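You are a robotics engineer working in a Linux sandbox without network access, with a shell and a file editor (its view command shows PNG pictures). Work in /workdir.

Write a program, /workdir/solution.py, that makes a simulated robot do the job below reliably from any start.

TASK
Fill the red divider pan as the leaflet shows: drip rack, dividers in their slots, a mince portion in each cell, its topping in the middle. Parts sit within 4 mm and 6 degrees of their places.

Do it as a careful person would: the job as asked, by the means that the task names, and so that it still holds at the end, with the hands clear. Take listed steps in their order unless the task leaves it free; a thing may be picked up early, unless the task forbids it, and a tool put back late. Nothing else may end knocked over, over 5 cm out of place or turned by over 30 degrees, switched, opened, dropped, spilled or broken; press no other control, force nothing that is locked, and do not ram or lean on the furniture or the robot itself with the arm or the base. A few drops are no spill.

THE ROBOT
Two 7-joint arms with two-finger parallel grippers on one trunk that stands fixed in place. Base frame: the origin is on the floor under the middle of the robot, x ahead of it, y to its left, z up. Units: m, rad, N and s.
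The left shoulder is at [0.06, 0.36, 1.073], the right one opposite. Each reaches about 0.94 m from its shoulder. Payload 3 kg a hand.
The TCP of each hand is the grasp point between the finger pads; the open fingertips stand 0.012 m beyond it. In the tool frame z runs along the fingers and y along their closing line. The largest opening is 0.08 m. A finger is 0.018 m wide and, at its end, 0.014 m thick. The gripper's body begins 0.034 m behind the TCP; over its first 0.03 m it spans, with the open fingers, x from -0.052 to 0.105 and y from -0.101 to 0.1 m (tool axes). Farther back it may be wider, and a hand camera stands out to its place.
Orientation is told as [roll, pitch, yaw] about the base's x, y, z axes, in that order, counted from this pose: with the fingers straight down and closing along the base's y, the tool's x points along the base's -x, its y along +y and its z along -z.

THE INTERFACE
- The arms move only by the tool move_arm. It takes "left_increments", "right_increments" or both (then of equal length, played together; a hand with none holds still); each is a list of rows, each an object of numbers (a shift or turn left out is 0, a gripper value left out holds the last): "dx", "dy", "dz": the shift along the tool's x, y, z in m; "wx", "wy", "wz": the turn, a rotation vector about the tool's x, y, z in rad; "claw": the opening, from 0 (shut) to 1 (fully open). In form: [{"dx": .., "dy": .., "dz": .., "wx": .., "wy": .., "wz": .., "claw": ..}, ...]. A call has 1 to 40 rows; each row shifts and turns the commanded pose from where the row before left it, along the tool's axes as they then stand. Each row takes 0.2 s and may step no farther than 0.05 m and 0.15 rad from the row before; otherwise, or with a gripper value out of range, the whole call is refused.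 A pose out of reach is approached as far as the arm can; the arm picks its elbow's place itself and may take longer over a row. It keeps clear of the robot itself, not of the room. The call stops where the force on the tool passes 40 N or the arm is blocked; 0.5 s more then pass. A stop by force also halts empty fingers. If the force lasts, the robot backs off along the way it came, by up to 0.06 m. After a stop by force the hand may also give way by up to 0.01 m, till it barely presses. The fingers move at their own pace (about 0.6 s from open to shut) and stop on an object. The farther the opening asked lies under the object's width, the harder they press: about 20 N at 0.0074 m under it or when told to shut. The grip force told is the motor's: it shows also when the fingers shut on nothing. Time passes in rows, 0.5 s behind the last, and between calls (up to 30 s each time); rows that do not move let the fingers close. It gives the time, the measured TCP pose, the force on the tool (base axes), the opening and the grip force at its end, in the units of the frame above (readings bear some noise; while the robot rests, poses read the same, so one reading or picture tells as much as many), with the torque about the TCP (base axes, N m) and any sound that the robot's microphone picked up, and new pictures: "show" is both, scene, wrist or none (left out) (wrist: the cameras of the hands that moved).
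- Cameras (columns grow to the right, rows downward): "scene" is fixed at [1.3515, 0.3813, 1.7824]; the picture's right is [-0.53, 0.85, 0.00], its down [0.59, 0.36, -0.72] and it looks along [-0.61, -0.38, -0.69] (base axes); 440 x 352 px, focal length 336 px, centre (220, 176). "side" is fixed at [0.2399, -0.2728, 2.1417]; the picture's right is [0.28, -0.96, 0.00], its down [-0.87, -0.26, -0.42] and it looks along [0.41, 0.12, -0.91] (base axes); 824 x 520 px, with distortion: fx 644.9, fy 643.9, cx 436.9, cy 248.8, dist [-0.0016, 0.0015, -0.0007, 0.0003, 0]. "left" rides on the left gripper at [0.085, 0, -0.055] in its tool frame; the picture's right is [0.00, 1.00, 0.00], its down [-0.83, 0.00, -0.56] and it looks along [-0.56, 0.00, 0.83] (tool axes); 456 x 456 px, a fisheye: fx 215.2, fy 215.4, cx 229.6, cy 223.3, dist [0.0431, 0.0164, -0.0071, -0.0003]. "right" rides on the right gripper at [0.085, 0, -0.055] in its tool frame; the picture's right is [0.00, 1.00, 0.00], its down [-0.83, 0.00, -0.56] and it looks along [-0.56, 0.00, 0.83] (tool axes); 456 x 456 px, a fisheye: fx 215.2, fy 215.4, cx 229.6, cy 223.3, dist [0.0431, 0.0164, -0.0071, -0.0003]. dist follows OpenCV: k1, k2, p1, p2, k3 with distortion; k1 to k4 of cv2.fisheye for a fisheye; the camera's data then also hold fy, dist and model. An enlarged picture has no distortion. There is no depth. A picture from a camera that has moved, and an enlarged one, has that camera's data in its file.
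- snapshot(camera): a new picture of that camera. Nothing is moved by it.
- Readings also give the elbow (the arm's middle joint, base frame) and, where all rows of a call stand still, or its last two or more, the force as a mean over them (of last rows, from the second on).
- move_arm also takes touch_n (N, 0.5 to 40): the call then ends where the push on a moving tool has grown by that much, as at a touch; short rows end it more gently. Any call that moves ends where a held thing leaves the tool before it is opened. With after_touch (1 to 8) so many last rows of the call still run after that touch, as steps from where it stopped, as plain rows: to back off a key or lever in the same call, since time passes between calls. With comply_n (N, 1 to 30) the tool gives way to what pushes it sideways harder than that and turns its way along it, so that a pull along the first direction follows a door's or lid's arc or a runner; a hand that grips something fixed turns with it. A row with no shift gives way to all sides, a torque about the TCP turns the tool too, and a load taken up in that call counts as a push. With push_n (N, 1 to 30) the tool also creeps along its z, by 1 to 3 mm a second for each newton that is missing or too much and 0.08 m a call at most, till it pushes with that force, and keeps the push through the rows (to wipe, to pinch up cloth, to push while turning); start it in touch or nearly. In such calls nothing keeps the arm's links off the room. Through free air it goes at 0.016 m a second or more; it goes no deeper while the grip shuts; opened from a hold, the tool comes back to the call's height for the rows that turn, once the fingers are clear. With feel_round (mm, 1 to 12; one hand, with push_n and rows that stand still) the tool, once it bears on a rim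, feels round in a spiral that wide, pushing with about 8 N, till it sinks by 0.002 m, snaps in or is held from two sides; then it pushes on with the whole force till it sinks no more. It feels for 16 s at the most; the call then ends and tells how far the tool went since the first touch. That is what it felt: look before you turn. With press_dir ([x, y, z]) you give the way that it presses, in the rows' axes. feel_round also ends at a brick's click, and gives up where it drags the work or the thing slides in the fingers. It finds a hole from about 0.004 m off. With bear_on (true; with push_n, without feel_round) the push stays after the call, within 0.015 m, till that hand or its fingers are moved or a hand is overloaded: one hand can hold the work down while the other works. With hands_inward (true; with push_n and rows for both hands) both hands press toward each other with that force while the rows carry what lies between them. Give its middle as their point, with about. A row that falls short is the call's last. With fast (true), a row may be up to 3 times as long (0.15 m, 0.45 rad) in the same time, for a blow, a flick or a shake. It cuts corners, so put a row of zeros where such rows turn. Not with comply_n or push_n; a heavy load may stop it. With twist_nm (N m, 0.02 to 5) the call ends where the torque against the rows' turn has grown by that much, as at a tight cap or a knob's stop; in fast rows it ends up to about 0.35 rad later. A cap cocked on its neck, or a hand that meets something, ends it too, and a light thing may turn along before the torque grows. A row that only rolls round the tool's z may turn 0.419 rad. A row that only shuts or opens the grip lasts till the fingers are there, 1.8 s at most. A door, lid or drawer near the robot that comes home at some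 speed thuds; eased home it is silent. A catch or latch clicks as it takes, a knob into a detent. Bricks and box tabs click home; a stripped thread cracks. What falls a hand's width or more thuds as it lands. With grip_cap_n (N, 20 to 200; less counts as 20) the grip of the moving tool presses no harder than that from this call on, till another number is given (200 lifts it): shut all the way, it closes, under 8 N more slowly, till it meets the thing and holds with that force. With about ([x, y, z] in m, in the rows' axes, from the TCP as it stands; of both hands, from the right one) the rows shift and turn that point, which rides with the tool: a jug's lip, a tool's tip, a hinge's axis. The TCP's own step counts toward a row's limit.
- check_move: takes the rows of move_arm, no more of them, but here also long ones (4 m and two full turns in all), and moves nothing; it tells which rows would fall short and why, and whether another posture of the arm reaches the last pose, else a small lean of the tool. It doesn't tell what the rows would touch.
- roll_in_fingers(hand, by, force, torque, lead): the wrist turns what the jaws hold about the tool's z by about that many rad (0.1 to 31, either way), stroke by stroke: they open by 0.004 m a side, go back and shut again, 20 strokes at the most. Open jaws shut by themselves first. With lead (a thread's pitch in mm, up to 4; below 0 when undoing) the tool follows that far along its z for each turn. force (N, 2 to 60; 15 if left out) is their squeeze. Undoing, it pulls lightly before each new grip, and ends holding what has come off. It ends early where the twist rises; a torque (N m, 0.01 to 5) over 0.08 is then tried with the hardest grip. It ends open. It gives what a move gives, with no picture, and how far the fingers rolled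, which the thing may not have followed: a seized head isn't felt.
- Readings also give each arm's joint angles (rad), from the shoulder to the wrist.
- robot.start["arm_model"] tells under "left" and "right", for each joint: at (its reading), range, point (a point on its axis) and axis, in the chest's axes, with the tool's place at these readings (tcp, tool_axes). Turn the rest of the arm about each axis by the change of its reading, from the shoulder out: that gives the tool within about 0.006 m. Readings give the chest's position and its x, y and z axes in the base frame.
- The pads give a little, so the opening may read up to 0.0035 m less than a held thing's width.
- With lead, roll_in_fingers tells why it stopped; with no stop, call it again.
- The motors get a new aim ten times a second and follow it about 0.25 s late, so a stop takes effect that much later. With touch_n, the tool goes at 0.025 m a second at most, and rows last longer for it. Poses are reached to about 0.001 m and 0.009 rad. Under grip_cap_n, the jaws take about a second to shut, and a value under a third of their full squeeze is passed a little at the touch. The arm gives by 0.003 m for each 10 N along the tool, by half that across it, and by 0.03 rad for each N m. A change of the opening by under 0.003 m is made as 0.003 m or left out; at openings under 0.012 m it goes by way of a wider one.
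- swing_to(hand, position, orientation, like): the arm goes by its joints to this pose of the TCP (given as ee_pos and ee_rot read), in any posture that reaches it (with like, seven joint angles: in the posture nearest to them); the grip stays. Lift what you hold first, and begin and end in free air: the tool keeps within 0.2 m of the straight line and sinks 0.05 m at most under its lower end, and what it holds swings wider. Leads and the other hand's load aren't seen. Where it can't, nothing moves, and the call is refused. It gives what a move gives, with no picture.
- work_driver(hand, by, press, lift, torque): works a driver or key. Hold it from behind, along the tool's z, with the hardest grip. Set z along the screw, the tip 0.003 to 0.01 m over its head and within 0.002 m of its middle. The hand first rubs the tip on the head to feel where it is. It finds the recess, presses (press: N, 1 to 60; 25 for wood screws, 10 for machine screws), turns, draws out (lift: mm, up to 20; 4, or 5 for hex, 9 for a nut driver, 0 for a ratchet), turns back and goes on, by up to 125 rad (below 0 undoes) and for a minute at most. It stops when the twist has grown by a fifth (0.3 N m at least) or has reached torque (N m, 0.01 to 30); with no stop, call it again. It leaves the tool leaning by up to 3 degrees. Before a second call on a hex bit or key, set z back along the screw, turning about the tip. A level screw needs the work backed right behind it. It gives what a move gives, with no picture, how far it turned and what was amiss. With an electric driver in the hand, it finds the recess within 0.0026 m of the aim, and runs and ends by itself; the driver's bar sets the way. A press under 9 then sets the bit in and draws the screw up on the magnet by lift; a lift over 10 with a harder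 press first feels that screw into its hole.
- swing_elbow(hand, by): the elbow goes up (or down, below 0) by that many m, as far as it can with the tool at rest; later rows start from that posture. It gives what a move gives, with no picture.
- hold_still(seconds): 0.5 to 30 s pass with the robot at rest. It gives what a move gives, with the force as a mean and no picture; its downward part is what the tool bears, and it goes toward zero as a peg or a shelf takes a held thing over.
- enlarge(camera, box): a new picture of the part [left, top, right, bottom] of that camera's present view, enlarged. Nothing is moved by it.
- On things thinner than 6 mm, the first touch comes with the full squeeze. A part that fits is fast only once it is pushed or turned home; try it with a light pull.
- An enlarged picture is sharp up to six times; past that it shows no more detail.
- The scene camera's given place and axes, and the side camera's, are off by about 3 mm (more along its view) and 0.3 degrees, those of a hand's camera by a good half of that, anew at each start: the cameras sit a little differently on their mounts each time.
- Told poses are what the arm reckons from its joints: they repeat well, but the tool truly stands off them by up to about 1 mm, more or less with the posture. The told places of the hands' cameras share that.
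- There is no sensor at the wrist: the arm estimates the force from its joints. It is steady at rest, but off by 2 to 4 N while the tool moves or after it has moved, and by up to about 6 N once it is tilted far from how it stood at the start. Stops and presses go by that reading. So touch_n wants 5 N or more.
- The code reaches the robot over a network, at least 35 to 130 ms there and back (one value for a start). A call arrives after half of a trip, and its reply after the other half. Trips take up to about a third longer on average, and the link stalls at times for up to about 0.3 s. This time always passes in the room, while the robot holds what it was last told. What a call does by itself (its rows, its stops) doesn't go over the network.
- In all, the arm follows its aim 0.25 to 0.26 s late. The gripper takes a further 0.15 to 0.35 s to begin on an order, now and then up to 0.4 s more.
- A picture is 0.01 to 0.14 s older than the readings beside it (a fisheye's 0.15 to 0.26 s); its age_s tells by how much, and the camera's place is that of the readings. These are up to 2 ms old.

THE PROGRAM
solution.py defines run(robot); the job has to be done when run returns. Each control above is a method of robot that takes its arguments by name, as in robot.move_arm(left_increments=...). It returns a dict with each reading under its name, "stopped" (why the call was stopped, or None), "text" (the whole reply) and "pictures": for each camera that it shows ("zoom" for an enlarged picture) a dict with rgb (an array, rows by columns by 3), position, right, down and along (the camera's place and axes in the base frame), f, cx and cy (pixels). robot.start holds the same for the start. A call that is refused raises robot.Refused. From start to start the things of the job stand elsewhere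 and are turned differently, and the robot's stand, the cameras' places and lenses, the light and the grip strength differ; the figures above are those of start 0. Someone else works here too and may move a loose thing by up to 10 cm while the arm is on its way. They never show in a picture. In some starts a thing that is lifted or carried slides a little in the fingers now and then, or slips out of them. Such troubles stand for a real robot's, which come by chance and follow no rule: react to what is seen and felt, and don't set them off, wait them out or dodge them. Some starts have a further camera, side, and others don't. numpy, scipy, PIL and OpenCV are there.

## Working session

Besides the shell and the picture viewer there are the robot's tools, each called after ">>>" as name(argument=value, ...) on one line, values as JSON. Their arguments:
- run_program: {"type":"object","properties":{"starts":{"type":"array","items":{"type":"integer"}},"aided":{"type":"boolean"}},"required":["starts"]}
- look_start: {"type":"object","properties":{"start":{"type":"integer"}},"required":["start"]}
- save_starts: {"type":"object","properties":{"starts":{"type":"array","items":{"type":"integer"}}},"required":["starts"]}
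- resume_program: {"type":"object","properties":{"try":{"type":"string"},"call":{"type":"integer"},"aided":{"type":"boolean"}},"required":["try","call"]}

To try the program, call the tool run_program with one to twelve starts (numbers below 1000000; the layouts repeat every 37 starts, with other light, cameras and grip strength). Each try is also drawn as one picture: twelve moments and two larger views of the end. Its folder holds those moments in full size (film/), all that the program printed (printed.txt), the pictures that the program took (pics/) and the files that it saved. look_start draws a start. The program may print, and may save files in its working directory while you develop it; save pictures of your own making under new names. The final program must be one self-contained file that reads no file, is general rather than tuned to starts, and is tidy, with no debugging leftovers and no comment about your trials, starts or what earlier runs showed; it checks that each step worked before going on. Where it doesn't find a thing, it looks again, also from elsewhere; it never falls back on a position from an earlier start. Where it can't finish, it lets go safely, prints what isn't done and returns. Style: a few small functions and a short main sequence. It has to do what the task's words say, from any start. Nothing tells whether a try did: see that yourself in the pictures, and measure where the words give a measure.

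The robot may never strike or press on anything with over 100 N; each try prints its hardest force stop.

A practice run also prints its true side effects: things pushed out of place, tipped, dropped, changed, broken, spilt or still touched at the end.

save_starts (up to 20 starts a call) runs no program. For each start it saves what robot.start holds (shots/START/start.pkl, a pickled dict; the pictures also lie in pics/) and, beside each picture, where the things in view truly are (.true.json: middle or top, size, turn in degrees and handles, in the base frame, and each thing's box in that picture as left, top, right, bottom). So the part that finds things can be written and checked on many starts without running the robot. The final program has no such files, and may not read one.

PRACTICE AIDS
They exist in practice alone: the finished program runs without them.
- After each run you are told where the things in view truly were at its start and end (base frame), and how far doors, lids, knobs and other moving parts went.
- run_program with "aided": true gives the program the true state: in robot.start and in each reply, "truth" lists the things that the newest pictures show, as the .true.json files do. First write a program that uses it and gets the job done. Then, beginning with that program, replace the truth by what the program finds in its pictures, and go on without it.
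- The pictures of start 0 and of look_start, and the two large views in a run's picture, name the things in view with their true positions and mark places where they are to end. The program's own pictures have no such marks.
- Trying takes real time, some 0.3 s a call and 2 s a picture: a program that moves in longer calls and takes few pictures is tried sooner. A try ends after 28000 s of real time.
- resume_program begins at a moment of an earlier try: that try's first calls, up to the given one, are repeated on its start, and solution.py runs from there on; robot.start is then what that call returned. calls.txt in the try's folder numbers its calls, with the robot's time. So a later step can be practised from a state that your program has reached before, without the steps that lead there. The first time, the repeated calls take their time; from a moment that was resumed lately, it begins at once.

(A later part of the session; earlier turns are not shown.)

```bash
cd /workdir; cat src/d_plan.py; cat dev/spy.py; cat dev/build.sh; cat dev/vt.py
```

```text
# ---------------------------------------------------------------- planning grips

NO_WAY = 100  # the cost of a pose that is out of reach or blocked


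def surface(parts):
    """Points all over the undersides and flanks of these parts."""
    points = []
    for part in parts:
        low, high = part[part[:, 2] == part[:, 2].min()], part[part[:, 2] == part[:, 2].max()]
        for share in (0, 0.15, 0.4, 0.7, 1):
            level = low + share * (high - low) if len(part) == 8 else part * (1, 1, share)
            xs, ys = (np.linspace(a, b, int((b - a) / 0.006) + 2) for a, b in zip(level.min(0)[:2], level.max(0)[:2]))
            flank = share > 0 and np.ptp(xs) > 0.023
            points += product(xs[[0, -1]] if flank else xs, ys, level[:1, 2])
    return np.array(points)


@lru_cache
def hand_points(gap):
    return surface(hand_parts(gap))


class Relief:
    """How high things stand on and around the board, on a grid of 1 mm."""
    CORNER, SIZE = np.array([0.3, -0.6]), (900, 1500)

    def __init__(self, board, things):
        self.board = board
        heights = np.full(self.SIZE, COUNTER, np.float32)
        parts = [apply(board, box((-110, 110), (-420, 420), (0,)))]
        parts += [apply(board @ frame(x, y), box((-8, 8), (-58, 58), (12,))) for x, y in HOLDERS]
        parts += [part for thing in things for part in thing.parts()]
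        for part in sorted(parts, key=lambda part: part[:, 2].max()):
            outline = cv2.convexHull(np.column_stack(self.cells(part)[::-1]).astype(np.int32))
            cv2.fillConvexPoly(heights, outline, part[:, 2].max())
        self.grown = np.stack([cv2.dilate(heights, cv2.getStructuringElement(cv2.MORPH_ELLIPSE, (2 * mm + 1,) * 2))
                               for mm in (0, 3, 7)])

    def cells(self, points):
        cells = np.clip(np.rint((points[..., :2] - self.CORNER) / MM), 0, np.subtract(self.SIZE, 1)).astype(int)
        return cells[..., 0], cells[..., 1]

    def overlap(self, points):
        """How far the points would have to rise to be clear of things by 0, by 3 and by 7 mm all round."""
        rows, columns = self.cells(points)
        return np.maximum((self.grown[:, rows, columns] - points[..., 2]).max(-1), 0)

    def risk(self, points):
        """How deep the points reach behind and beside the board, where other kitchen things stand."""
        local = apply(inv(self.board), points[..., ::5, :])
        outside = np.maximum(local[..., 0] - BOARD_HALF[0], abs(local[..., 1]) - BOARD_HALF[1])
        return np.maximum(np.minimum(2 * (outside - 0.03), 0.2) - local[..., 2], 0).max(-1)


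def leanings(tips, offsets=(0,)):
    """Poses of the hand with its fingertips this high, leaning more or less about the closing line."""
    return np.array([frame(0, y, tips + 0.0125 * np.cos(lean) + 0.009 * abs(np.sin(lean)), pitch=lean)
                     for y in offsets for lean in np.radians([0, 10, -10, 20, -20, 30, -30, 40, -40, 50, -50])])


def holds(kind):
    """The ways to hold a thing, as poses of the hand in its frame."""
    return leanings(GRIPS[kind].tips, GRIPS[kind].offsets)


def turns(kind):
    """The turns under which a thing looks the same."""
    return np.array([frame(yaw=yaw) for yaw in np.radians(range(0, 360, 15 if kind in TOPPINGS else 180))])


def effort(arms, poses, rise):
    """For each arm, what it costs to come straight down by rise into these poses."""
    above = poses.copy()
    above[..., 2, 3] += rise
    lean, costs = np.arccos(np.clip(poses[..., 2, 2], -1, 1)), []
    flat_view = 40 * np.maximum(0.04 - poses[..., 2, :3] @ CAMERA[:3, 3], 0)
    for arm in arms:
        span, twist = np.maximum(arm.span(poses), arm.span(above)), abs(arm.twist(poses))
        beyond = (span > arm.REACH - 0.003) | (twist > arm.TWIST) | (lean > 0.9)
        costs.append(4 * lean ** 2 + 0.1 * twist ** 2 + 1900 * np.maximum(span - 0.675, 0) ** 2 + NO_WAY * beyond)
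    return np.array(costs) + flat_view


def hindrance(poses, gap, relief):
    """What it costs that the hand in these poses comes near to things."""
    points = apply(poses, hand_points(gap))
    touching, close, near = relief.overlap(points)
    return NO_WAY * (touching > 0) + 1000 * touching + 2 * (close > 0) + (near > 0) + 30 * relief.risk(points)


def ways_to_take(arms, kind, pose, relief):
    """For each arm, hold and turn the cost, and for each hold and turn the hand's pose and opening."""
    poses, gaps = pose @ turns(kind) @ holds(kind)[:, None], GRIPS[kind].width + np.array([0.016, 0.007])
    costs = np.array([hindrance(poses, gap, relief) + price for price, gap in enumerate(gaps)])
    return effort(arms, poses, 0.035) + costs.min(0), poses, gaps[costs.argmin(0)]


def ways_to_put(arms, kind, goal, relief, grips=None):
    """For each arm, hold and turn the cost, and the hand's poses, as low as it can go over the goal."""
    rolls = (0, 0.1, -0.1) if kind == "mince" else (0,)
    places = np.concatenate([goal @ frame(roll=roll) @ turns(kind) for roll in rolls])
    poses = places @ (holds(kind) if grips is None else grips)[:, None]
    points = apply(poses, hand_points(GRIPS[kind].width + 0.008)) - (0, 0, MM)
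    _, drop, close = relief.overlap(points)
    poses[..., 2, 3] += drop
    cost = (200 if kind == "mince" else 500) * drop + (close > drop + MM) + 30 * relief.risk(points)
    cost += np.repeat(60 * np.abs(rolls), len(turns(kind)))
    return effort(arms, poses, np.maximum(BOARD + 0.068 - goal[2, 3] - drop, 0.01)) + cost, poses


def way_to_slide(arms, thing, motion, relief):
    """Arm and hand pose for pressing on a thing's top, a little behind its middle, and drawing it along; or None."""
    way = (motion @ thing.pose - thing.pose)[:3, 3] @ thing.pose[:3, :3]
    top = thing.pose @ frame(*-0.15 * way[:2], SHAPES[thing.kind][0][:, 2].max())
    poses = frame(*top[:3, 3]) @ turns(TOPPINGS[0]) @ leanings(0)[:, None]
    costs = sum(effort(arms, ends, 0.01) + hindrance(ends, 0, relief) for ends in (poses, motion @ poses))
    best = np.unravel_index(costs.argmin(), costs.shape)
    return (arms[best[0]], poses[best[1:]]) if costs[best] < NO_WAY else None


def free(kind, places, relief, margin):
    """Whether such a thing would lie on the board at these places, and clear of others by that margin (0, 1 or 2)."""
    footprint = np.array(list(product(np.linspace(-1, 1, 13), np.linspace(-1, 1, 9), [1])))
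    points = apply(places, footprint * (*SHAPES[kind][0].max(0)[:2] - 0.002, MM))
    on_board = (abs(apply(inv(relief.board), points)[..., :2]) < BOARD_HALF).all((-1, -2))
    return on_board, relief.overlap(points)[margin] == 0


def stopovers(kind, relief):
    """Free places on the board, those first that lie nearest to both shoulders."""
    places = np.array([relief.board @ frame(x, y, yaw=yaw) for x, y, yaw in product(
        np.arange(-0.08, 0.09, 0.02), np.arange(-0.38, 0.39, 0.02), np.radians(range(0, 180, 30)))])
    places = places[np.logical_and(*free(kind, places, relief, 2))]
    return places[np.argsort(np.hypot(places[:, 0, 3] - 0.06, abs(places[:, 1, 3]) + 0.36))]


def route(arms, kind, pose, goal, relief):
    """The cost of getting a thing to its goal, and the stopover at which it had best be gripped anew, if any."""
    take, put = ways_to_take(arms, kind, pose, relief)[0].min(2), ways_to_put(arms, kind, goal, relief)[0].min(2)
    routes, least = [((take + put).min(), None)], take.min() + put.min()
    for place in stopovers(kind, relief)[:200:5] if kind in FOOD and take.min() < NO_WAY else ():
        if min(cost for cost, _ in routes) < least + 8:
            break
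        first = take + ways_to_put(arms, kind, place, relief)[0].min(2)
        second = ways_to_take(arms, kind, place, relief)[0].min(2) + put
        routes.append((first.min() + second.min() + 6, place))
    return min(routes, key=lambda option: option[0])


def best_shift(arms, thing, relief):
    """The slide along the board after which a thing that can't be gripped lies best for a grip."""
    x, y, *_, yaw = unframe(thing.pose)
    options = []
    for angle, length in product(np.radians(range(0, 360, 30)), (0.025, 0.045)):
        way = np.array([np.cos(angle), np.sin(angle)]) * length
        places = np.array([frame(*(x, y) + share * way, BOARD, yaw=yaw) for share in (0.3, 0.6, 1)])
        on_board, clear = free(thing.kind, places, relief, 0)
        cost = ways_to_take(arms, thing.kind, places[-1], relief)[0].min() + 100 * way[0]
        options.append((cost + 40 * ~on_board[-1] + NO_WAY * (~clear).sum(), frame(*way * 1.2)))
    motions = (motion for _, motion in sorted(options, key=lambda option: option[0]))
    return next((motion for motion in motions if way_to_slide(arms, thing, motion, relief)), np.eye(4))


def carriage(arm, kind, hold, end, relief, detours):
    """Poses that bring a held thing to above the end, low, and by the detour that crosses the fewest things."""
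    load, ways = apply(inv(hold), surface(SHAPES[kind])), []
    for detour in detours:
        poses = arm.path([detour @ end, end], 0.025)
        poses[:, 2, 3] = COUNTER
        points = apply(poses, np.vstack([load, hand_points(round(arm.gap, 3))]))
        heights = COUNTER + np.maximum(relief.overlap(points)[2], relief.risk(points)) + 0.012
        heights[-1] = max(heights[-1], end[2, 3] + 0.008)
        poses[:, 2, 3] = np.maximum.reduce([np.pad(heights, 2, "edge")[k:k + len(heights)] for k in range(5)])
        below = relief.grown[0][relief.cells(points[:, :len(load)])]
        middles = apply(inv(relief.board), (poses @ inv(hold))[:, :3, 3])
        cost = 1 + 8 * (below > BOARD + 0.02).any(1) + 40 * (middles[:, 0] < -BOARD_HALF[0])
        ways.append((cost.sum() + 100 * (arm.span(detour @ end) > arm.REACH), poses))
    return min(ways, key=lambda way: way[0])[1]


def way_down(arm, kind, hold, aim, inward, relief):
    """The poses by which a held thing is lowered to the aim, the first of them still clear above it.

    The rack is hardly narrower than the pan's ribs, so it goes in tipped. Mince comes down beside the rack's handle.
    """
    part, beside = aim @ inv(hold), inward @ aim
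    if kind == "rack":
        ways = np.array([[raised(part @ frame(z=0.008, pitch=tip) @ frame(z=-0.008) @ hold, height)
                          for height in (0.085, 0.024)] for tip in (0.35, -0.35)])
        costs = effort([arm], ways, 0)[0] + hindrance(ways, GRIPS[kind].width, relief)
        return [*ways[costs.sum(1).argmin()], raised(aim, 0.02), aim]
    clear = max(BOARD + 0.065 - part[2, 3], 0) if kind == "mince" else 0.002
    way = [raised(beside, clear), raised(aim, clear)] if apart(aim, beside) > MM else []
    return [raised(beside, arm.pose[2, 3] - beside[2, 3]), *way, aim]


import pickle, time
LOG = []; KITCHEN = []; LAST = {}
def note(*a):
    t = max(arm.reading['time_s'] for arm in KITCHEN[0].arms)
    print(f'{t:.0f}', *[np.round(x, 2).tolist() if isinstance(x, (np.ndarray, float, np.floating)) else x for x in a], file=open('notes.txt', 'a'))
def things_of(r):
    t = r.get('truth') or []
    return t['things'] if isinstance(t, dict) else t
def versus(thing):
    k = KITCHEN[0]; c = [t for T in LAST.values() for t in T if NAMES.get(t['name']) == thing.kind]
    if not c: return ''
    mid = apply(thing.pose, np.array([[0, 0, HEIGHT.get(thing.kind, .011) / 2]]))[0]
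    t = min(c, key=lambda t: norm(t['centre'] - mid)); x = unframe(thing.pose)
    yaw = 0 if thing.kind in TOPPINGS else np.degrees(wrapped(x[5] - unframe(true_pose(t, k.board))[5], np.pi))
    return f"err{((mid - t['centre']) / MM).round(1).tolist()} tilt {np.degrees(norm(x[3:5])):.0f}/{t['tilt']} yaw {yaw:.1f}"
def spy(cls, name):
    def deco(f):
        old = getattr(cls, name)
        setattr(cls, name, lambda self, *a, **k: f(old, self, *a, **k))
    return deco
@spy(Kitchen, '__init__')
def _(old, self, robot): old(self, robot); KITCHEN.append(self)
@spy(Arm, 'view')
def _(old, self):
    v = old(self); k = KITCHEN[0]; T = things_of(self.reading); f = __import__('sys')._getframe(2); chain = []
    while f and len(chain) < 12: chain.append(f.f_code.co_name); f = f.f_back
    label = next((c for c in chain if c in ('survey', 'inspect', 'approach', 'put', 'find_board', 'check_pan', 'fetch')), chain[0])
    if label != 'survey': LAST.clear()
    LAST[len(LOG) % 4] = T; p = v.lens; TRACE.clear()
    LOG.append(dict(label=label, kind=getattr(k, 'now', None), pic=dict(p, rgb=cv2.imencode('.png', p['rgb'])[1]), truth=T, arm=self.name, pose=self.pose, gap=self.gap,
                    shift=self.pose[:3, :3].T @ (v.eye - p['position']), things=[(t.kind, t.pose) for t in k.others()], board=k.board, placed={tuple(s): t.pose for s, t in k.placed.items()}, t=self.reading['time_s']))
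    pickle.dump(LOG[-1], open('log.pks', 'ab')); LOG[-1] = None
    return v
@spy(Arm, 'send')
def _(old, self, rows, **o):
    r = old(self, rows, **o)
    if not r: note('STOP', str(self.reading['stopped']).split('hand):')[-1][:34], self.pose[:3, 3] * 1000, self.gap * 1000, self.squeeze)
    if not r: print(self.reading['time_s'], rows[0], o, self.reading['stopped'], file=open('stops.txt', 'a'))
    if self.reading.get('sound'): note('SOUND', self.reading['sound'])
    return r
@spy(Arm, 'pinch')
def _(old, self, kind): old(self, kind); note('pinch', self.name, self.gap * 1000, self.squeeze, 'lean', np.degrees(unframe(self.pose)[3:]).round())
@spy(Kitchen, 'survey')
def _(old, self, *a):
    old(self, *a); note('SURVEY', len(LOG) - 1, 'missing', [s.kind for s in STEPS if self.missing(s.kind)])
    for t in self.others():
        v = versus(t)
        if t not in self.placed.values() and v and (norm(eval(v[3:v.index(']') + 1])) > 3.5 or abs(eval(v.split()[-3].replace('/', '-'))) > 5): note('  ', t.kind, v)
@spy(Kitchen, 'measure')
def _(old, self, thing, views, *a):
    q = old(self, thing, views, *a)
    if not a: note('pre', len(LOG) - 1, thing.kind, q, versus(thing))
    return q
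def lastq(): return round(TRACE[-1], 2) if TRACE and np.isscalar(TRACE[-1]) else None
@spy(Cook, 'measure_held')
def _(old, self, arm, thing, hold, view):
    h = old(self, arm, thing, hold, view); d = unframe(hold @ inv(h)); note('held', len(LOG) - 1, lastq(), (d[:3] / MM).round(1), np.degrees(d[3:]).round(), versus(thing)); return h
@spy(Cook, 'check_pan')
def _(old, self, *a, **k):
    b = self.pan.pose; r = old(self, *a, **k)
    note('pan' if r and apart(b, self.pan.pose) < .0025 else 'PAN', r, lastq(), (self.pan.pose - b)[:2, 3] / MM, versus(self.pan))
    return r
@spy(Kitchen, 'inspect')
def _(old, self, s):
    old(self, s); q = lastq()
    c = [t for T in LAST.values() for t in T]; tr = ''
    pan = [t for t in c if NAMES.get(t['name']) == 'pan']; mine = [t for t in c if NAMES.get(t['name']) == s.kind]
    if pan and mine:
        P = max(true_pose(pan[0], self.board) @ turns('mince'), key=lambda P: np.trace(P.T @ self.pan.pose)) @ frame(0, s.along, s.height + HEIGHT.get(s.kind, .011) / 2)
        t = min(mine, key=lambda t: norm(t['centre'] - P[:3, 3])); tr = f"true {(apply(inv(P), np.array([t['centre']]))[0] / MM).round(1).tolist()} {t['tilt']} {wrapped(t['yaw'] - pan[0]['yaw'], 90) * (s.kind not in TOPPINGS):.0f}"
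    note('PUT' if self.sits(s, .6) else 'BAD', len(LOG) - 1, s.kind, round(s.along * 1000), q, *([(self.offset(s)[:3] / MM).round(1), np.degrees(self.offset(s)[3:]).round()] if s in self.placed else ['unseen']), tr)
@spy(Cook, 'fill')
def _(old, self, step): self.now = step.kind; return old(self, step)
@spy(Cook, 'slide')
def _(old, self, thing, motion): note('SLIDE', thing.kind, (motion @ thing.pose - thing.pose)[:2, 3] / MM); old(self, thing, motion)
@spy(Cook, 'lower')
def _(old, self, arm, kind, way):
    r = old(self, arm, kind, way)
    if not r: note('BLOCKED', kind, (arm.pose - way[-1])[:3, 3] / MM)
    return r
@spy(Cook, 'put')
def _(old, self, arm, thing, hold, step, stopover=None):
    r = old(self, arm, thing, hold, step, stopover)
    if not r or stopover is not None: note('LOST' if not r else 'RELAY', thing.kind)
    return r
plain_run = run
def run(robot):
    try: plain_run(robot)
    finally: note('cpu', time.process_time(), __import__('resource').getrusage(0).ru_maxrss // 1000)
#!/bin/bash
cd /workdir
if [ "$1" = dev ]; then cat src/a_geom.py src/c_vision.py src/b_arm.py src/d_plan.py src/e_job.py dev/aidlib.py dev/spy.py > solution.py
else cat src/a_geom.py src/c_vision.py src/b_arm.py src/d_plan.py src/e_job.py | grep -v TRACE > solution.py; fi
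python -c "import solution" && rm -rf __pycache__
import sys,time; sys.path.insert(0,'/workdir/dev')
import numpy as np
np.set_printoptions(precision=2,suppress=True,linewidth=200)
from logs import *
for f in ('src/a_geom.py','src/b_arm.py','src/c_vision.py','src/d_plan.py','src/e_job.py','dev/aidlib.py'): exec(open('/workdir/'+f).read())
RUNS=['011_start0','011_start1','011_start3']+['012_start%d'%s for s in (2,4,7,9,12,14,15,17,21,27,31,36)]
def mkview(e,shift=None):
    v=View(e['pic'],e['pose'],e['gap'])
    if shift is not None: v.eye=v.eye+e['pose'][:3,:3]@shift
    return v
def truths(e): return [Thing(NAMES[t['name']],true_pose(t,e['board'])) for t in e['truth'] if t['name'] in NAMES]
def draw(view,n=1,sc=3,pad=25,size=None,text='',gamma=.75):
    tr=[t for t in TRACE if t[0] is view][-n:]
    if not tr: return np.zeros((50,50,3),np.uint8)
    uv=np.vstack([view.project(t[1]) for t in tr]); lo=np.maximum(uv.min(0)-pad,0).astype(int); hi=np.minimum(uv.max(0)+pad,455).astype(int)
    if size:
        c=(lo+hi)//2; h=max(hi-lo)//2; lo=np.maximum(c-h,0); hi=np.minimum(c+h,455); sc=size/max(hi-lo)
    im=cv2.resize(view.lens['rgb'][lo[1]:hi[1],lo[0]:hi[0]],None,fx=sc,fy=sc,interpolation=cv2.INTER_CUBIC); im=(255*(im/255.)**gamma).astype(np.uint8)
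    for t in tr:
        a=(view.project(t[1])+.5-lo)*sc; b=(view.project(t[1]+t[2]*t[3][:,None])+.5-lo)*sc
        for p,q,c in zip(a,b,t[4]):
            cv2.circle(im,tuple(np.int32(p)),1,(0,255,255) if c>.3 else (0,90,255) if c>.08 else (255,0,255),-1)
            if c>.08: cv2.line(im,tuple(np.int32(p)),tuple(np.int32(q)),(255,255,255),1)
    return tag(im,text)
def err(P,Q,kind):
    o=unframe(inv(Q)@P); o[5]=0 if kind in TOPPINGS else wrapped(o[5],np.pi)
    c=np.array([[0,0,HEIGHT.get(kind,.011)/2]])
    return np.r_[(apply(inv(Q)@P,c)-c)[0]/MM,np.degrees(o[3:])]
import common
def startview(s,arm):
    st=common.start(s); P=frame(*st[arm+'_ee_pos']); P[:3,:3]=Rotation.from_euler('xyz',st[arm+'_ee_rot']).as_matrix()
    return View(st['pictures'][arm],P,st[arm+'_finger_gap'])
def calib(v):
    keep=v.fingers; v.fingers=v.fingers[4:]
    P,q=fit(FINGERS,v.hand,[v],(2,2,2,.01,.01,.01),.003); v.fingers=keep
    return -(inv(v.hand)@P)[:3,3],q
def load(r):
    L=log(r); sh={}
    if 'shift' in L[0]: return L
    for arm in ('left','right'):
        vs=[startview(int(r[9:]),arm)]+[mkview(e) for e in L if e['arm']==arm and e['label']=='survey'][:2]
        sh[arm]=np.median([calib(v)[0] for v in vs],0)
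    for e in L: e['shift']=sh[e['arm']]
    return L
def V(e): return mkview(e,e['shift'])
def nearest(e,kind,P=None):
    c=[t for t in truths(e) if t.kind==kind]
    return min(c,key=lambda t:0 if P is None else norm(t.pose[:3,3]-P[:3,3])) if c else None
```

```bash
cd /workdir; for s in 62 63 64; do echo == $s; grep -v SURVEY runs/021_start$s/notes.txt | head -48; done
```

```text
== 62
24    orange pepper err[0.1, 0.6, -2.8] tilt 42/34 yaw 0.0
61 STOP  the force on the tool passed its  [496.6, 265.8, 1135.4] 80.0 0.1
62    orange pepper err[0.7, 0.0, -0.7] tilt 43/34 yaw 0.0
101    orange pepper err[0.5, -1.6, -1.4] tilt 41/34 yaw 0.0
120 pre 14 rack 0.91 err[-0.4, -0.3, -0.7] tilt 1/0 yaw -0.2
124 pinch left 7.8 37.0 lean [-0.0, 1.0, -0.0]
130 held 15 0.8 [0.6, -0.6, -0.5] [-0.0, -0.0, -0.0] err[-0.9, 0.2, -0.6] tilt 0/1 yaw -0.7
130 pan True 0.7 [0.59, 0.91] err[-0.3, 0.2, 0.0] tilt 0/0 yaw 0.1
145 PUT 16 rack 0 0.86 [0.3, 0.5, -1.6] [0.0, -0.0, 0.0] true [0.0, 0.0, 0.0] 0 0
152 pre 17 divider 0.77 err[-1.3, -0.9, 0.7] tilt 0/0 yaw 0.2
156 pinch left 1.7 36.9 lean [0.0, 0.0, -90.0]
164 held 18 None [-0.0, -0.0, 0.0] [-0.0, 0.0, 0.0] err[-1.1, -0.3, -0.7] tilt 0/0 yaw -0.4
164 pan True 0.72 [0.18, -0.05] err[-0.6, 0.2, 0.0] tilt 0/0 yaw -0.1
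175 PUT 19 divider 54 0.93 [1.1, 0.1, -0.9] [0.0, -0.0, -0.0] true [0.0, 0.5, 0.0] 0 0
181 pre 20 divider 0.66 err[-1.1, -0.7, 0.9] tilt 0/0 yaw -0.0
185 pinch left 1.7 36.9 lean [0.0, 0.0, -90.0]
194 held 21 None [0.0, 0.0, -0.0] [-0.0, -0.0, 0.0] err[-0.4, -0.1, 0.2] tilt 0/1 yaw 0.0
194 pan True 0.75 [0.57, 0.4] err[-0.4, 0.6, 0.0] tilt 0/0 yaw -0.2
205 PUT 22 divider 0 0.93 [1.2, 0.2, -0.5] [0.0, -0.0, -0.0] true [1.0, 0.0, 0.0] 0 0
212 pre 23 divider 0.83 err[-0.9, -0.1, 0.8] tilt 0/0 yaw 0.2
216 pinch left 1.7 37.0 lean [-0.0, 0.0, -90.0]
223 held 24 None [-0.0, -0.0, 0.0] [-0.0, 0.0, -0.0] err[0.0, 0.8, 9.6] tilt 0/1 yaw -0.1
223 pan True 0.76 [0.42, 0.31] err[-0.2, 0.6, 0.0] tilt 0/0 yaw -0.3
227 STOP  the force on the tool changed by  [589.5, 31.0, 991.7] 1.1 36.6
228 STOP  the force on the tool changed by  [589.2, 31.1, 991.6] 1.1 37.3
228 BLOCKED divider [-0.39, -0.04, 9.6]
232 held 25 None [-0.0, 0.0, 0.0] [-0.0, 0.0, -0.0] err[0.1, 0.3, 8.8] tilt 0/0 yaw -0.1
232 pan True 0.77 [-0.23, -0.03] err[-0.4, 0.6, 0.0] tilt 0/0 yaw -0.3
236 STOP  the force on the tool changed by  [588.9, 31.5, 991.4] 1.1 37.1
237 STOP  the force on the tool changed by  [589.1, 31.4, 991.4] 1.1 37.7
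237 BLOCKED divider [-0.22, -1.21, 9.4]
240 held 26 None [0.0, 0.0, -0.0] [0.0, -0.0, 0.0] err[0.3, 0.7, 8.8] tilt 0/1 yaw -0.3
240 pan True 0.76 [-0.19, 0.59] err[-0.6, 0.2, 0.0] tilt 0/0 yaw -0.4
244 STOP  the force on the tool changed by  [589.1, 30.7, 991.2] 1.1 37.1
246 STOP  the force on the tool changed by  [589.4, 30.7, 991.2] 1.1 36.9
246 BLOCKED divider [0.4, 0.51, 9.2]
249 held 27 None [-0.0, 0.0, -0.0] [0.0, 0.0, -0.0] err[-0.3, 0.5, 8.4] tilt 0/0 yaw 0.4
249 pan True 0.78 [0.11, -0.15] err[-0.5, 0.0, 0.0] tilt 0/0 yaw -0.5
253 STOP  the force on the tool changed by  [590.5, 31.5, 991.5] 1.1 37.3
254 STOP  the force on the tool changed by  [590.6, 31.3, 991.5] 1.1 37.1
254 BLOCKED divider [-0.46, -0.22, 9.5]
257 held 28 None [0.0, -0.0, 0.0] [-0.0, -0.0, -0.0] err[0.5, 0.7, 8.8] tilt 0/1 yaw 0.4
257 pan True 0.78 [0.23, 0.05] err[-0.2, 0.1, 0.0] tilt 0/0 yaw -0.5
261 STOP  the force on the tool changed by  [587.6, 31.2, 991.1] 1.1 37.0
262 STOP  the force on the tool changed by  [587.7, 31.2, 991.1] 1.1 36.8
262 BLOCKED divider [0.38, -0.41, 9.1]
266 held 29 None [0.0, -0.0, 0.0] [0.0, 0.0, 0.0] err[0.2, -0.0, 8.2] tilt 0/0 yaw 0.3
266 pan True 0.77 [-1.28, -0.22] err[-0.5, 0.9, 0.0] tilt 0/0 yaw 0.2
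== 63
75    orange pepper err[-1.4, 2.5, 0.2] tilt 30/0 yaw 0.0
94 pre 10 rack 0.9 err[0.4, -0.4, -0.3] tilt 1/0 yaw -0.0
98 pinch left 8.0 28.7 lean [0.0, 1.0, -0.0]
109 held 11 0.86 [-1.3, -0.1, -0.2] [-0.0, -0.0, -0.0] err[0.5, -0.3, -0.1] tilt 1/1 yaw -0.3
109 PAN True 0.74 [-2.29, -2.51] err[-0.8, -0.5, 0.0] tilt 0/0 yaw -0.0
123 PUT 12 rack 0 0.85 [-0.7, -0.2, -1.0] [-0.0, -0.0, -0.0] true [-1.0, -1.0, 0.0] 0 0
129 pre 13 divider 0.84 err[0.7, 0.5, 0.6] tilt 0/0 yaw 0.1
133 pinch left 1.9 29.0 lean [0.0, 0.0, -90.0]
141 held 14 None [0.0, 0.0, 0.0] [-0.0, -0.0, 0.0] err[-0.8, -0.4, 0.6] tilt 0/0 yaw -0.0
141 pan True 0.77 [1.08, 1.19] err[1.0, -0.0, 0.0] tilt 0/0 yaw 0.2
144 STOP  the force on the tool changed by  [776.8, 193.9, 1028.8] 1.9 29.0
158 PUT 15 divider 54 0.93 [0.0, -0.0, -0.1] [0.0, -0.0, 0.0] true [1.0, 0.5, 0.0] 0 0
164 pre 16 divider 0.73 err[0.2, 1.0, 0.4] tilt 0/0 yaw 0.1
168 pinch left 1.9 29.1 lean [0.0, -0.0, -90.0]
176 held 17 None [-0.0, 0.0, 0.0] [0.0, 0.0, 0.0] err[-1.7, -0.5, 0.2] tilt 0/0 yaw -0.4
176 pan True 0.73 [0.89, 0.18] err[1.4, -0.2, 0.0] tilt 0/0 yaw -0.3
178 STOP  the force on the tool changed by  [776.4, 138.6, 1028.3] 1.9 29.1
180 STOP  the force on the tool changed by  [776.8, 138.6, 1027.9] 1.9 29.3
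180 BLOCKED divider [-0.59, -0.21, 45.9]
182 held 18 None [0.0, 0.0, -0.0] [0.0, 0.0, -0.0] err[-1.2, -0.1, -0.6] tilt 0/0 yaw -0.1
182 pan True 0.76 [0.88, -0.05] err[1.3, -0.2, 0.0] tilt 0/0 yaw -0.3
185 STOP  the force on the tool changed by  [777.9, 140.4, 1028.9] 1.9 28.5
186 STOP  the force on the tool changed by  [777.6, 139.6, 1027.0] 1.9 28.8
200 PUT 19 divider 0 0.92 [0.5, 0.2, 0.3] [0.0, -0.0, 0.0] true [1.0, 1.0, 0.0] 0 0
207 pre 20 divider 0.88 err[0.2, 1.2, 0.4] tilt 0/0 yaw -0.1
210 pinch left 1.7 29.0 lean [-10.0, 0.0, -90.0]
218 held 21 None [0.0, 0.0, -0.0] [0.0, -0.0, 0.0] err[-1.4, 0.0, -0.8] tilt 0/0 yaw -0.4
218 pan True 0.75 [1.26, 0.29] err[2.0, 0.3, 0.0] tilt 0/0 yaw -0.7
220 STOP  the force on the tool changed by  [779.8, 83.9, 1030.5] 1.7 28.8
222 STOP  the force on the tool changed by  [779.9, 84.5, 1029.5] 1.7 29.2
222 BLOCKED divider [-0.46, -0.3, 46.13]
225 held 22 None [0.0, 0.0, 0.0] [0.0, -0.0, -0.0] err[-1.9, -0.5, -0.8] tilt 0/1 yaw 0.1
225 pan True 0.73 [0.78, -0.22] err[1.8, 0.1, 0.0] tilt 0/0 yaw -0.2
227 STOP  the force on the tool changed by  [781.6, 86.0, 1030.9] 1.7 29.0
228 STOP  the force on the tool changed by  [781.3, 86.4, 1029.4] 1.7 28.9
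229 STOP  the force on the tool changed by  [781.2, 86.3, 1029.2] 1.7 28.7
229 BLOCKED divider [-0.38, 0.22, 45.83]
232 held 23 None [-0.0, -0.0, 0.0] [0.0, -0.0, -0.0] err[-1.5, -0.2, -0.9] tilt 0/1 yaw -0.3
232 pan True 0.72 [0.52, -0.13] err[1.3, -0.1, 0.0] tilt 0/0 yaw -0.0
235 STOP  the force on the tool changed by  [781.5, 82.5, 1029.4] 1.7 29.7
236 STOP  the force on the tool changed by  [781.3, 82.7, 1028.2] 1.7 28.8
236 BLOCKED divider [-1.03, -0.25, 44.83]
239 held 24 None [-0.0, 0.0, 0.0] [0.0, -0.0, -0.0] err[-1.6, 0.4, -1.1] tilt 0/1 yaw 0.0
239 pan True 0.73 [0.54, -0.17] err[1.9, -0.2, 0.0] tilt 0/0 yaw 0.3
242 STOP  the force on the tool changed by  [785.8, 84.0, 1030.3] 1.7 28.9
243 STOP  the force on the tool changed by  [784.7, 84.2, 1027.1] 1.9 29.4
244 STOP  the force on the tool changed by  [784.9, 83.8, 1025.0] 1.9 28.8
246 STOP  the force on the tool changed by  [785.1, 84.4, 1022.9] 1.9 28.9
== 64
26    onion err[-0.9, 1.0, 0.8] tilt 34/0 yaw 0.0
55 pre 6 rack 0.91 err[0.6, 0.6, -0.3] tilt 1/0 yaw 0.1
59 pinch left 7.8 34.4 lean [-0.0, 1.0, 0.0]
65 held 7 0.82 [-0.1, -0.6, 0.3] [-1.0, -0.0, -0.0] err[0.1, 1.0, 0.2] tilt 1/1 yaw -0.4
65 pan True 0.72 [0.03, -0.2] err[0.6, 0.5, 0.0] tilt 0/0 yaw 0.1
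84 PUT 8 rack 0 0.84 [0.8, 0.5, -0.5] [0.0, 0.0, -0.0] true [1.0, 0.0, 0.0] 0 0
90 pre 9 divider 0.82 err[0.5, 1.7, 0.3] tilt 0/0 yaw 0.2
94 pinch left 1.6 34.1 lean [-0.0, 0.0, -89.0]
101 held 10 None [0.0, 0.0, 0.0] [-0.0, -0.0, 0.0] err[-1.7, 0.4, -0.6] tilt 0/0 yaw 0.0
101 pan True 0.76 [0.99, -0.05] err[1.3, 0.5, 0.0] tilt 0/0 yaw 0.3
104 STOP  the force on the tool changed by  [741.1, 289.5, 1028.4] 1.6 34.0
105 STOP  the force on the tool changed by  [740.8, 289.4, 1027.6] 1.6 34.1
105 BLOCKED divider [-0.18, -0.55, 45.6]
108 held 11 None [-0.0, 0.0, -0.0] [0.0, 0.0, 0.0] err[-2.0, 0.4, -0.6] tilt 0/0 yaw 0.5
108 pan True 0.77 [1.02, 0.39] err[1.3, 0.8, 0.0] tilt 0/0 yaw -0.1
110 STOP  the force on the tool changed by  [741.9, 291.5, 1028.3] 1.6 34.1
111 STOP  the force on the tool changed by  [742.8, 291.4, 1027.5] 1.6 34.6
111 BLOCKED divider [0.35, -0.44, 45.5]
114 held 12 None [0.0, 0.0, 0.0] [-0.0, -0.0, 0.0] err[-1.7, 0.5, -0.2] tilt 0/0 yaw -0.4
114 pan True 0.75 [1.43, 0.63] err[0.8, 0.5, 0.0] tilt 0/0 yaw 0.3
117 STOP  the force on the tool changed by  [743.9, 289.8, 1027.2] 1.6 34.3
118 STOP  the force on the tool changed by  [744.1, 289.5, 1026.5] 1.6 34.3
118 BLOCKED divider [-0.35, 0.03, 44.5]
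121 held 13 None [-0.0, 0.0, -0.0] [0.0, -0.0, -0.0] err[-2.0, 0.6, 0.0] tilt 0/0 yaw -0.4
121 pan True 0.75 [1.2, -0.22] err[1.0, 0.3, 0.0] tilt 0/0 yaw -0.0
123 STOP  the force on the tool changed by  [748.1, 291.0, 1029.9] 1.6 33.9
125 STOP  the force on the tool changed by  [748.1, 290.8, 1027.6] 1.6 34.0
126 STOP  the force on the tool changed by  [748.2, 290.6, 1027.2] 1.6 34.0
126 BLOCKED divider [0.27, -0.12, 45.2]
128 held 14 None [0.0, 0.0, -0.0] [0.0, -0.0, 0.0] err[-3.1, 0.4, -1.3] tilt 0/5 yaw -0.2
128 pan True 0.73 [0.09, 0.31] err[1.1, 0.6, 0.0] tilt 0/0 yaw -0.2
131 STOP  the force on the tool changed by  [743.8, 290.8, 1023.3] 1.6 33.8
146 PUT 15 divider 54 0.91 [0.4, 0.0, -0.3] [0.0, -0.0, 0.0] true [-0.9, 0.5, 0.0] 0 0
152 pre 16 divider 0.89 err[1.0, 1.5, 0.6] tilt 0/0 yaw 0.0
155 pinch left 1.6 33.8 lean [-0.0, 0.0, -90.0]
164 held 17 None [0.0, 0.0, 0.0] [-0.0, -0.0, -0.0] err[-0.3, -0.2, -0.6] tilt 0/0 yaw 0.2
164 pan True 0.76 [0.75, 0.24] err[1.0, 0.9, 0.0] tilt 0/0 yaw 0.1
166 STOP  the force on the tool changed by  [746.7, 237.0, 1027.6] 1.6 34.3
167 STOP  the force on the tool changed by  [746.6, 236.7, 1026.6] 1.6 34.5
167 BLOCKED divider [-0.4, -0.17, 44.6]
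170 held 18 None [0.0, -0.0, -0.0] [0.0, -0.0, 0.0] err[-0.9, 0.9, -0.3] tilt 0/0 yaw 0.3
170 pan True 0.75 [0.53, 0.13] err[1.5, 1.0, 0.0] tilt 0/0 yaw 0.1
173 STOP  the force on the tool changed by  [747.4, 238.4, 1028.1] 1.6 34.2
174 STOP  the force on the tool changed by  [747.5, 238.1, 1028.0] 1.6 34.2
174 BLOCKED divider [-0.07, -0.41, 46.0]
177 held 19 None [-0.0, -0.0, -0.0] [-0.0, 0.0, -0.0] err[-0.1, 0.6, 0.2] tilt 0/0 yaw -0.0
177 pan True 0.73 [0.03, 0.07] err[1.6, 1.1, 0.0] tilt 0/0 yaw 0.1
179 STOP  the force on the tool changed by  [746.9, 235.8, 1026.2] 1.6 34.0
```

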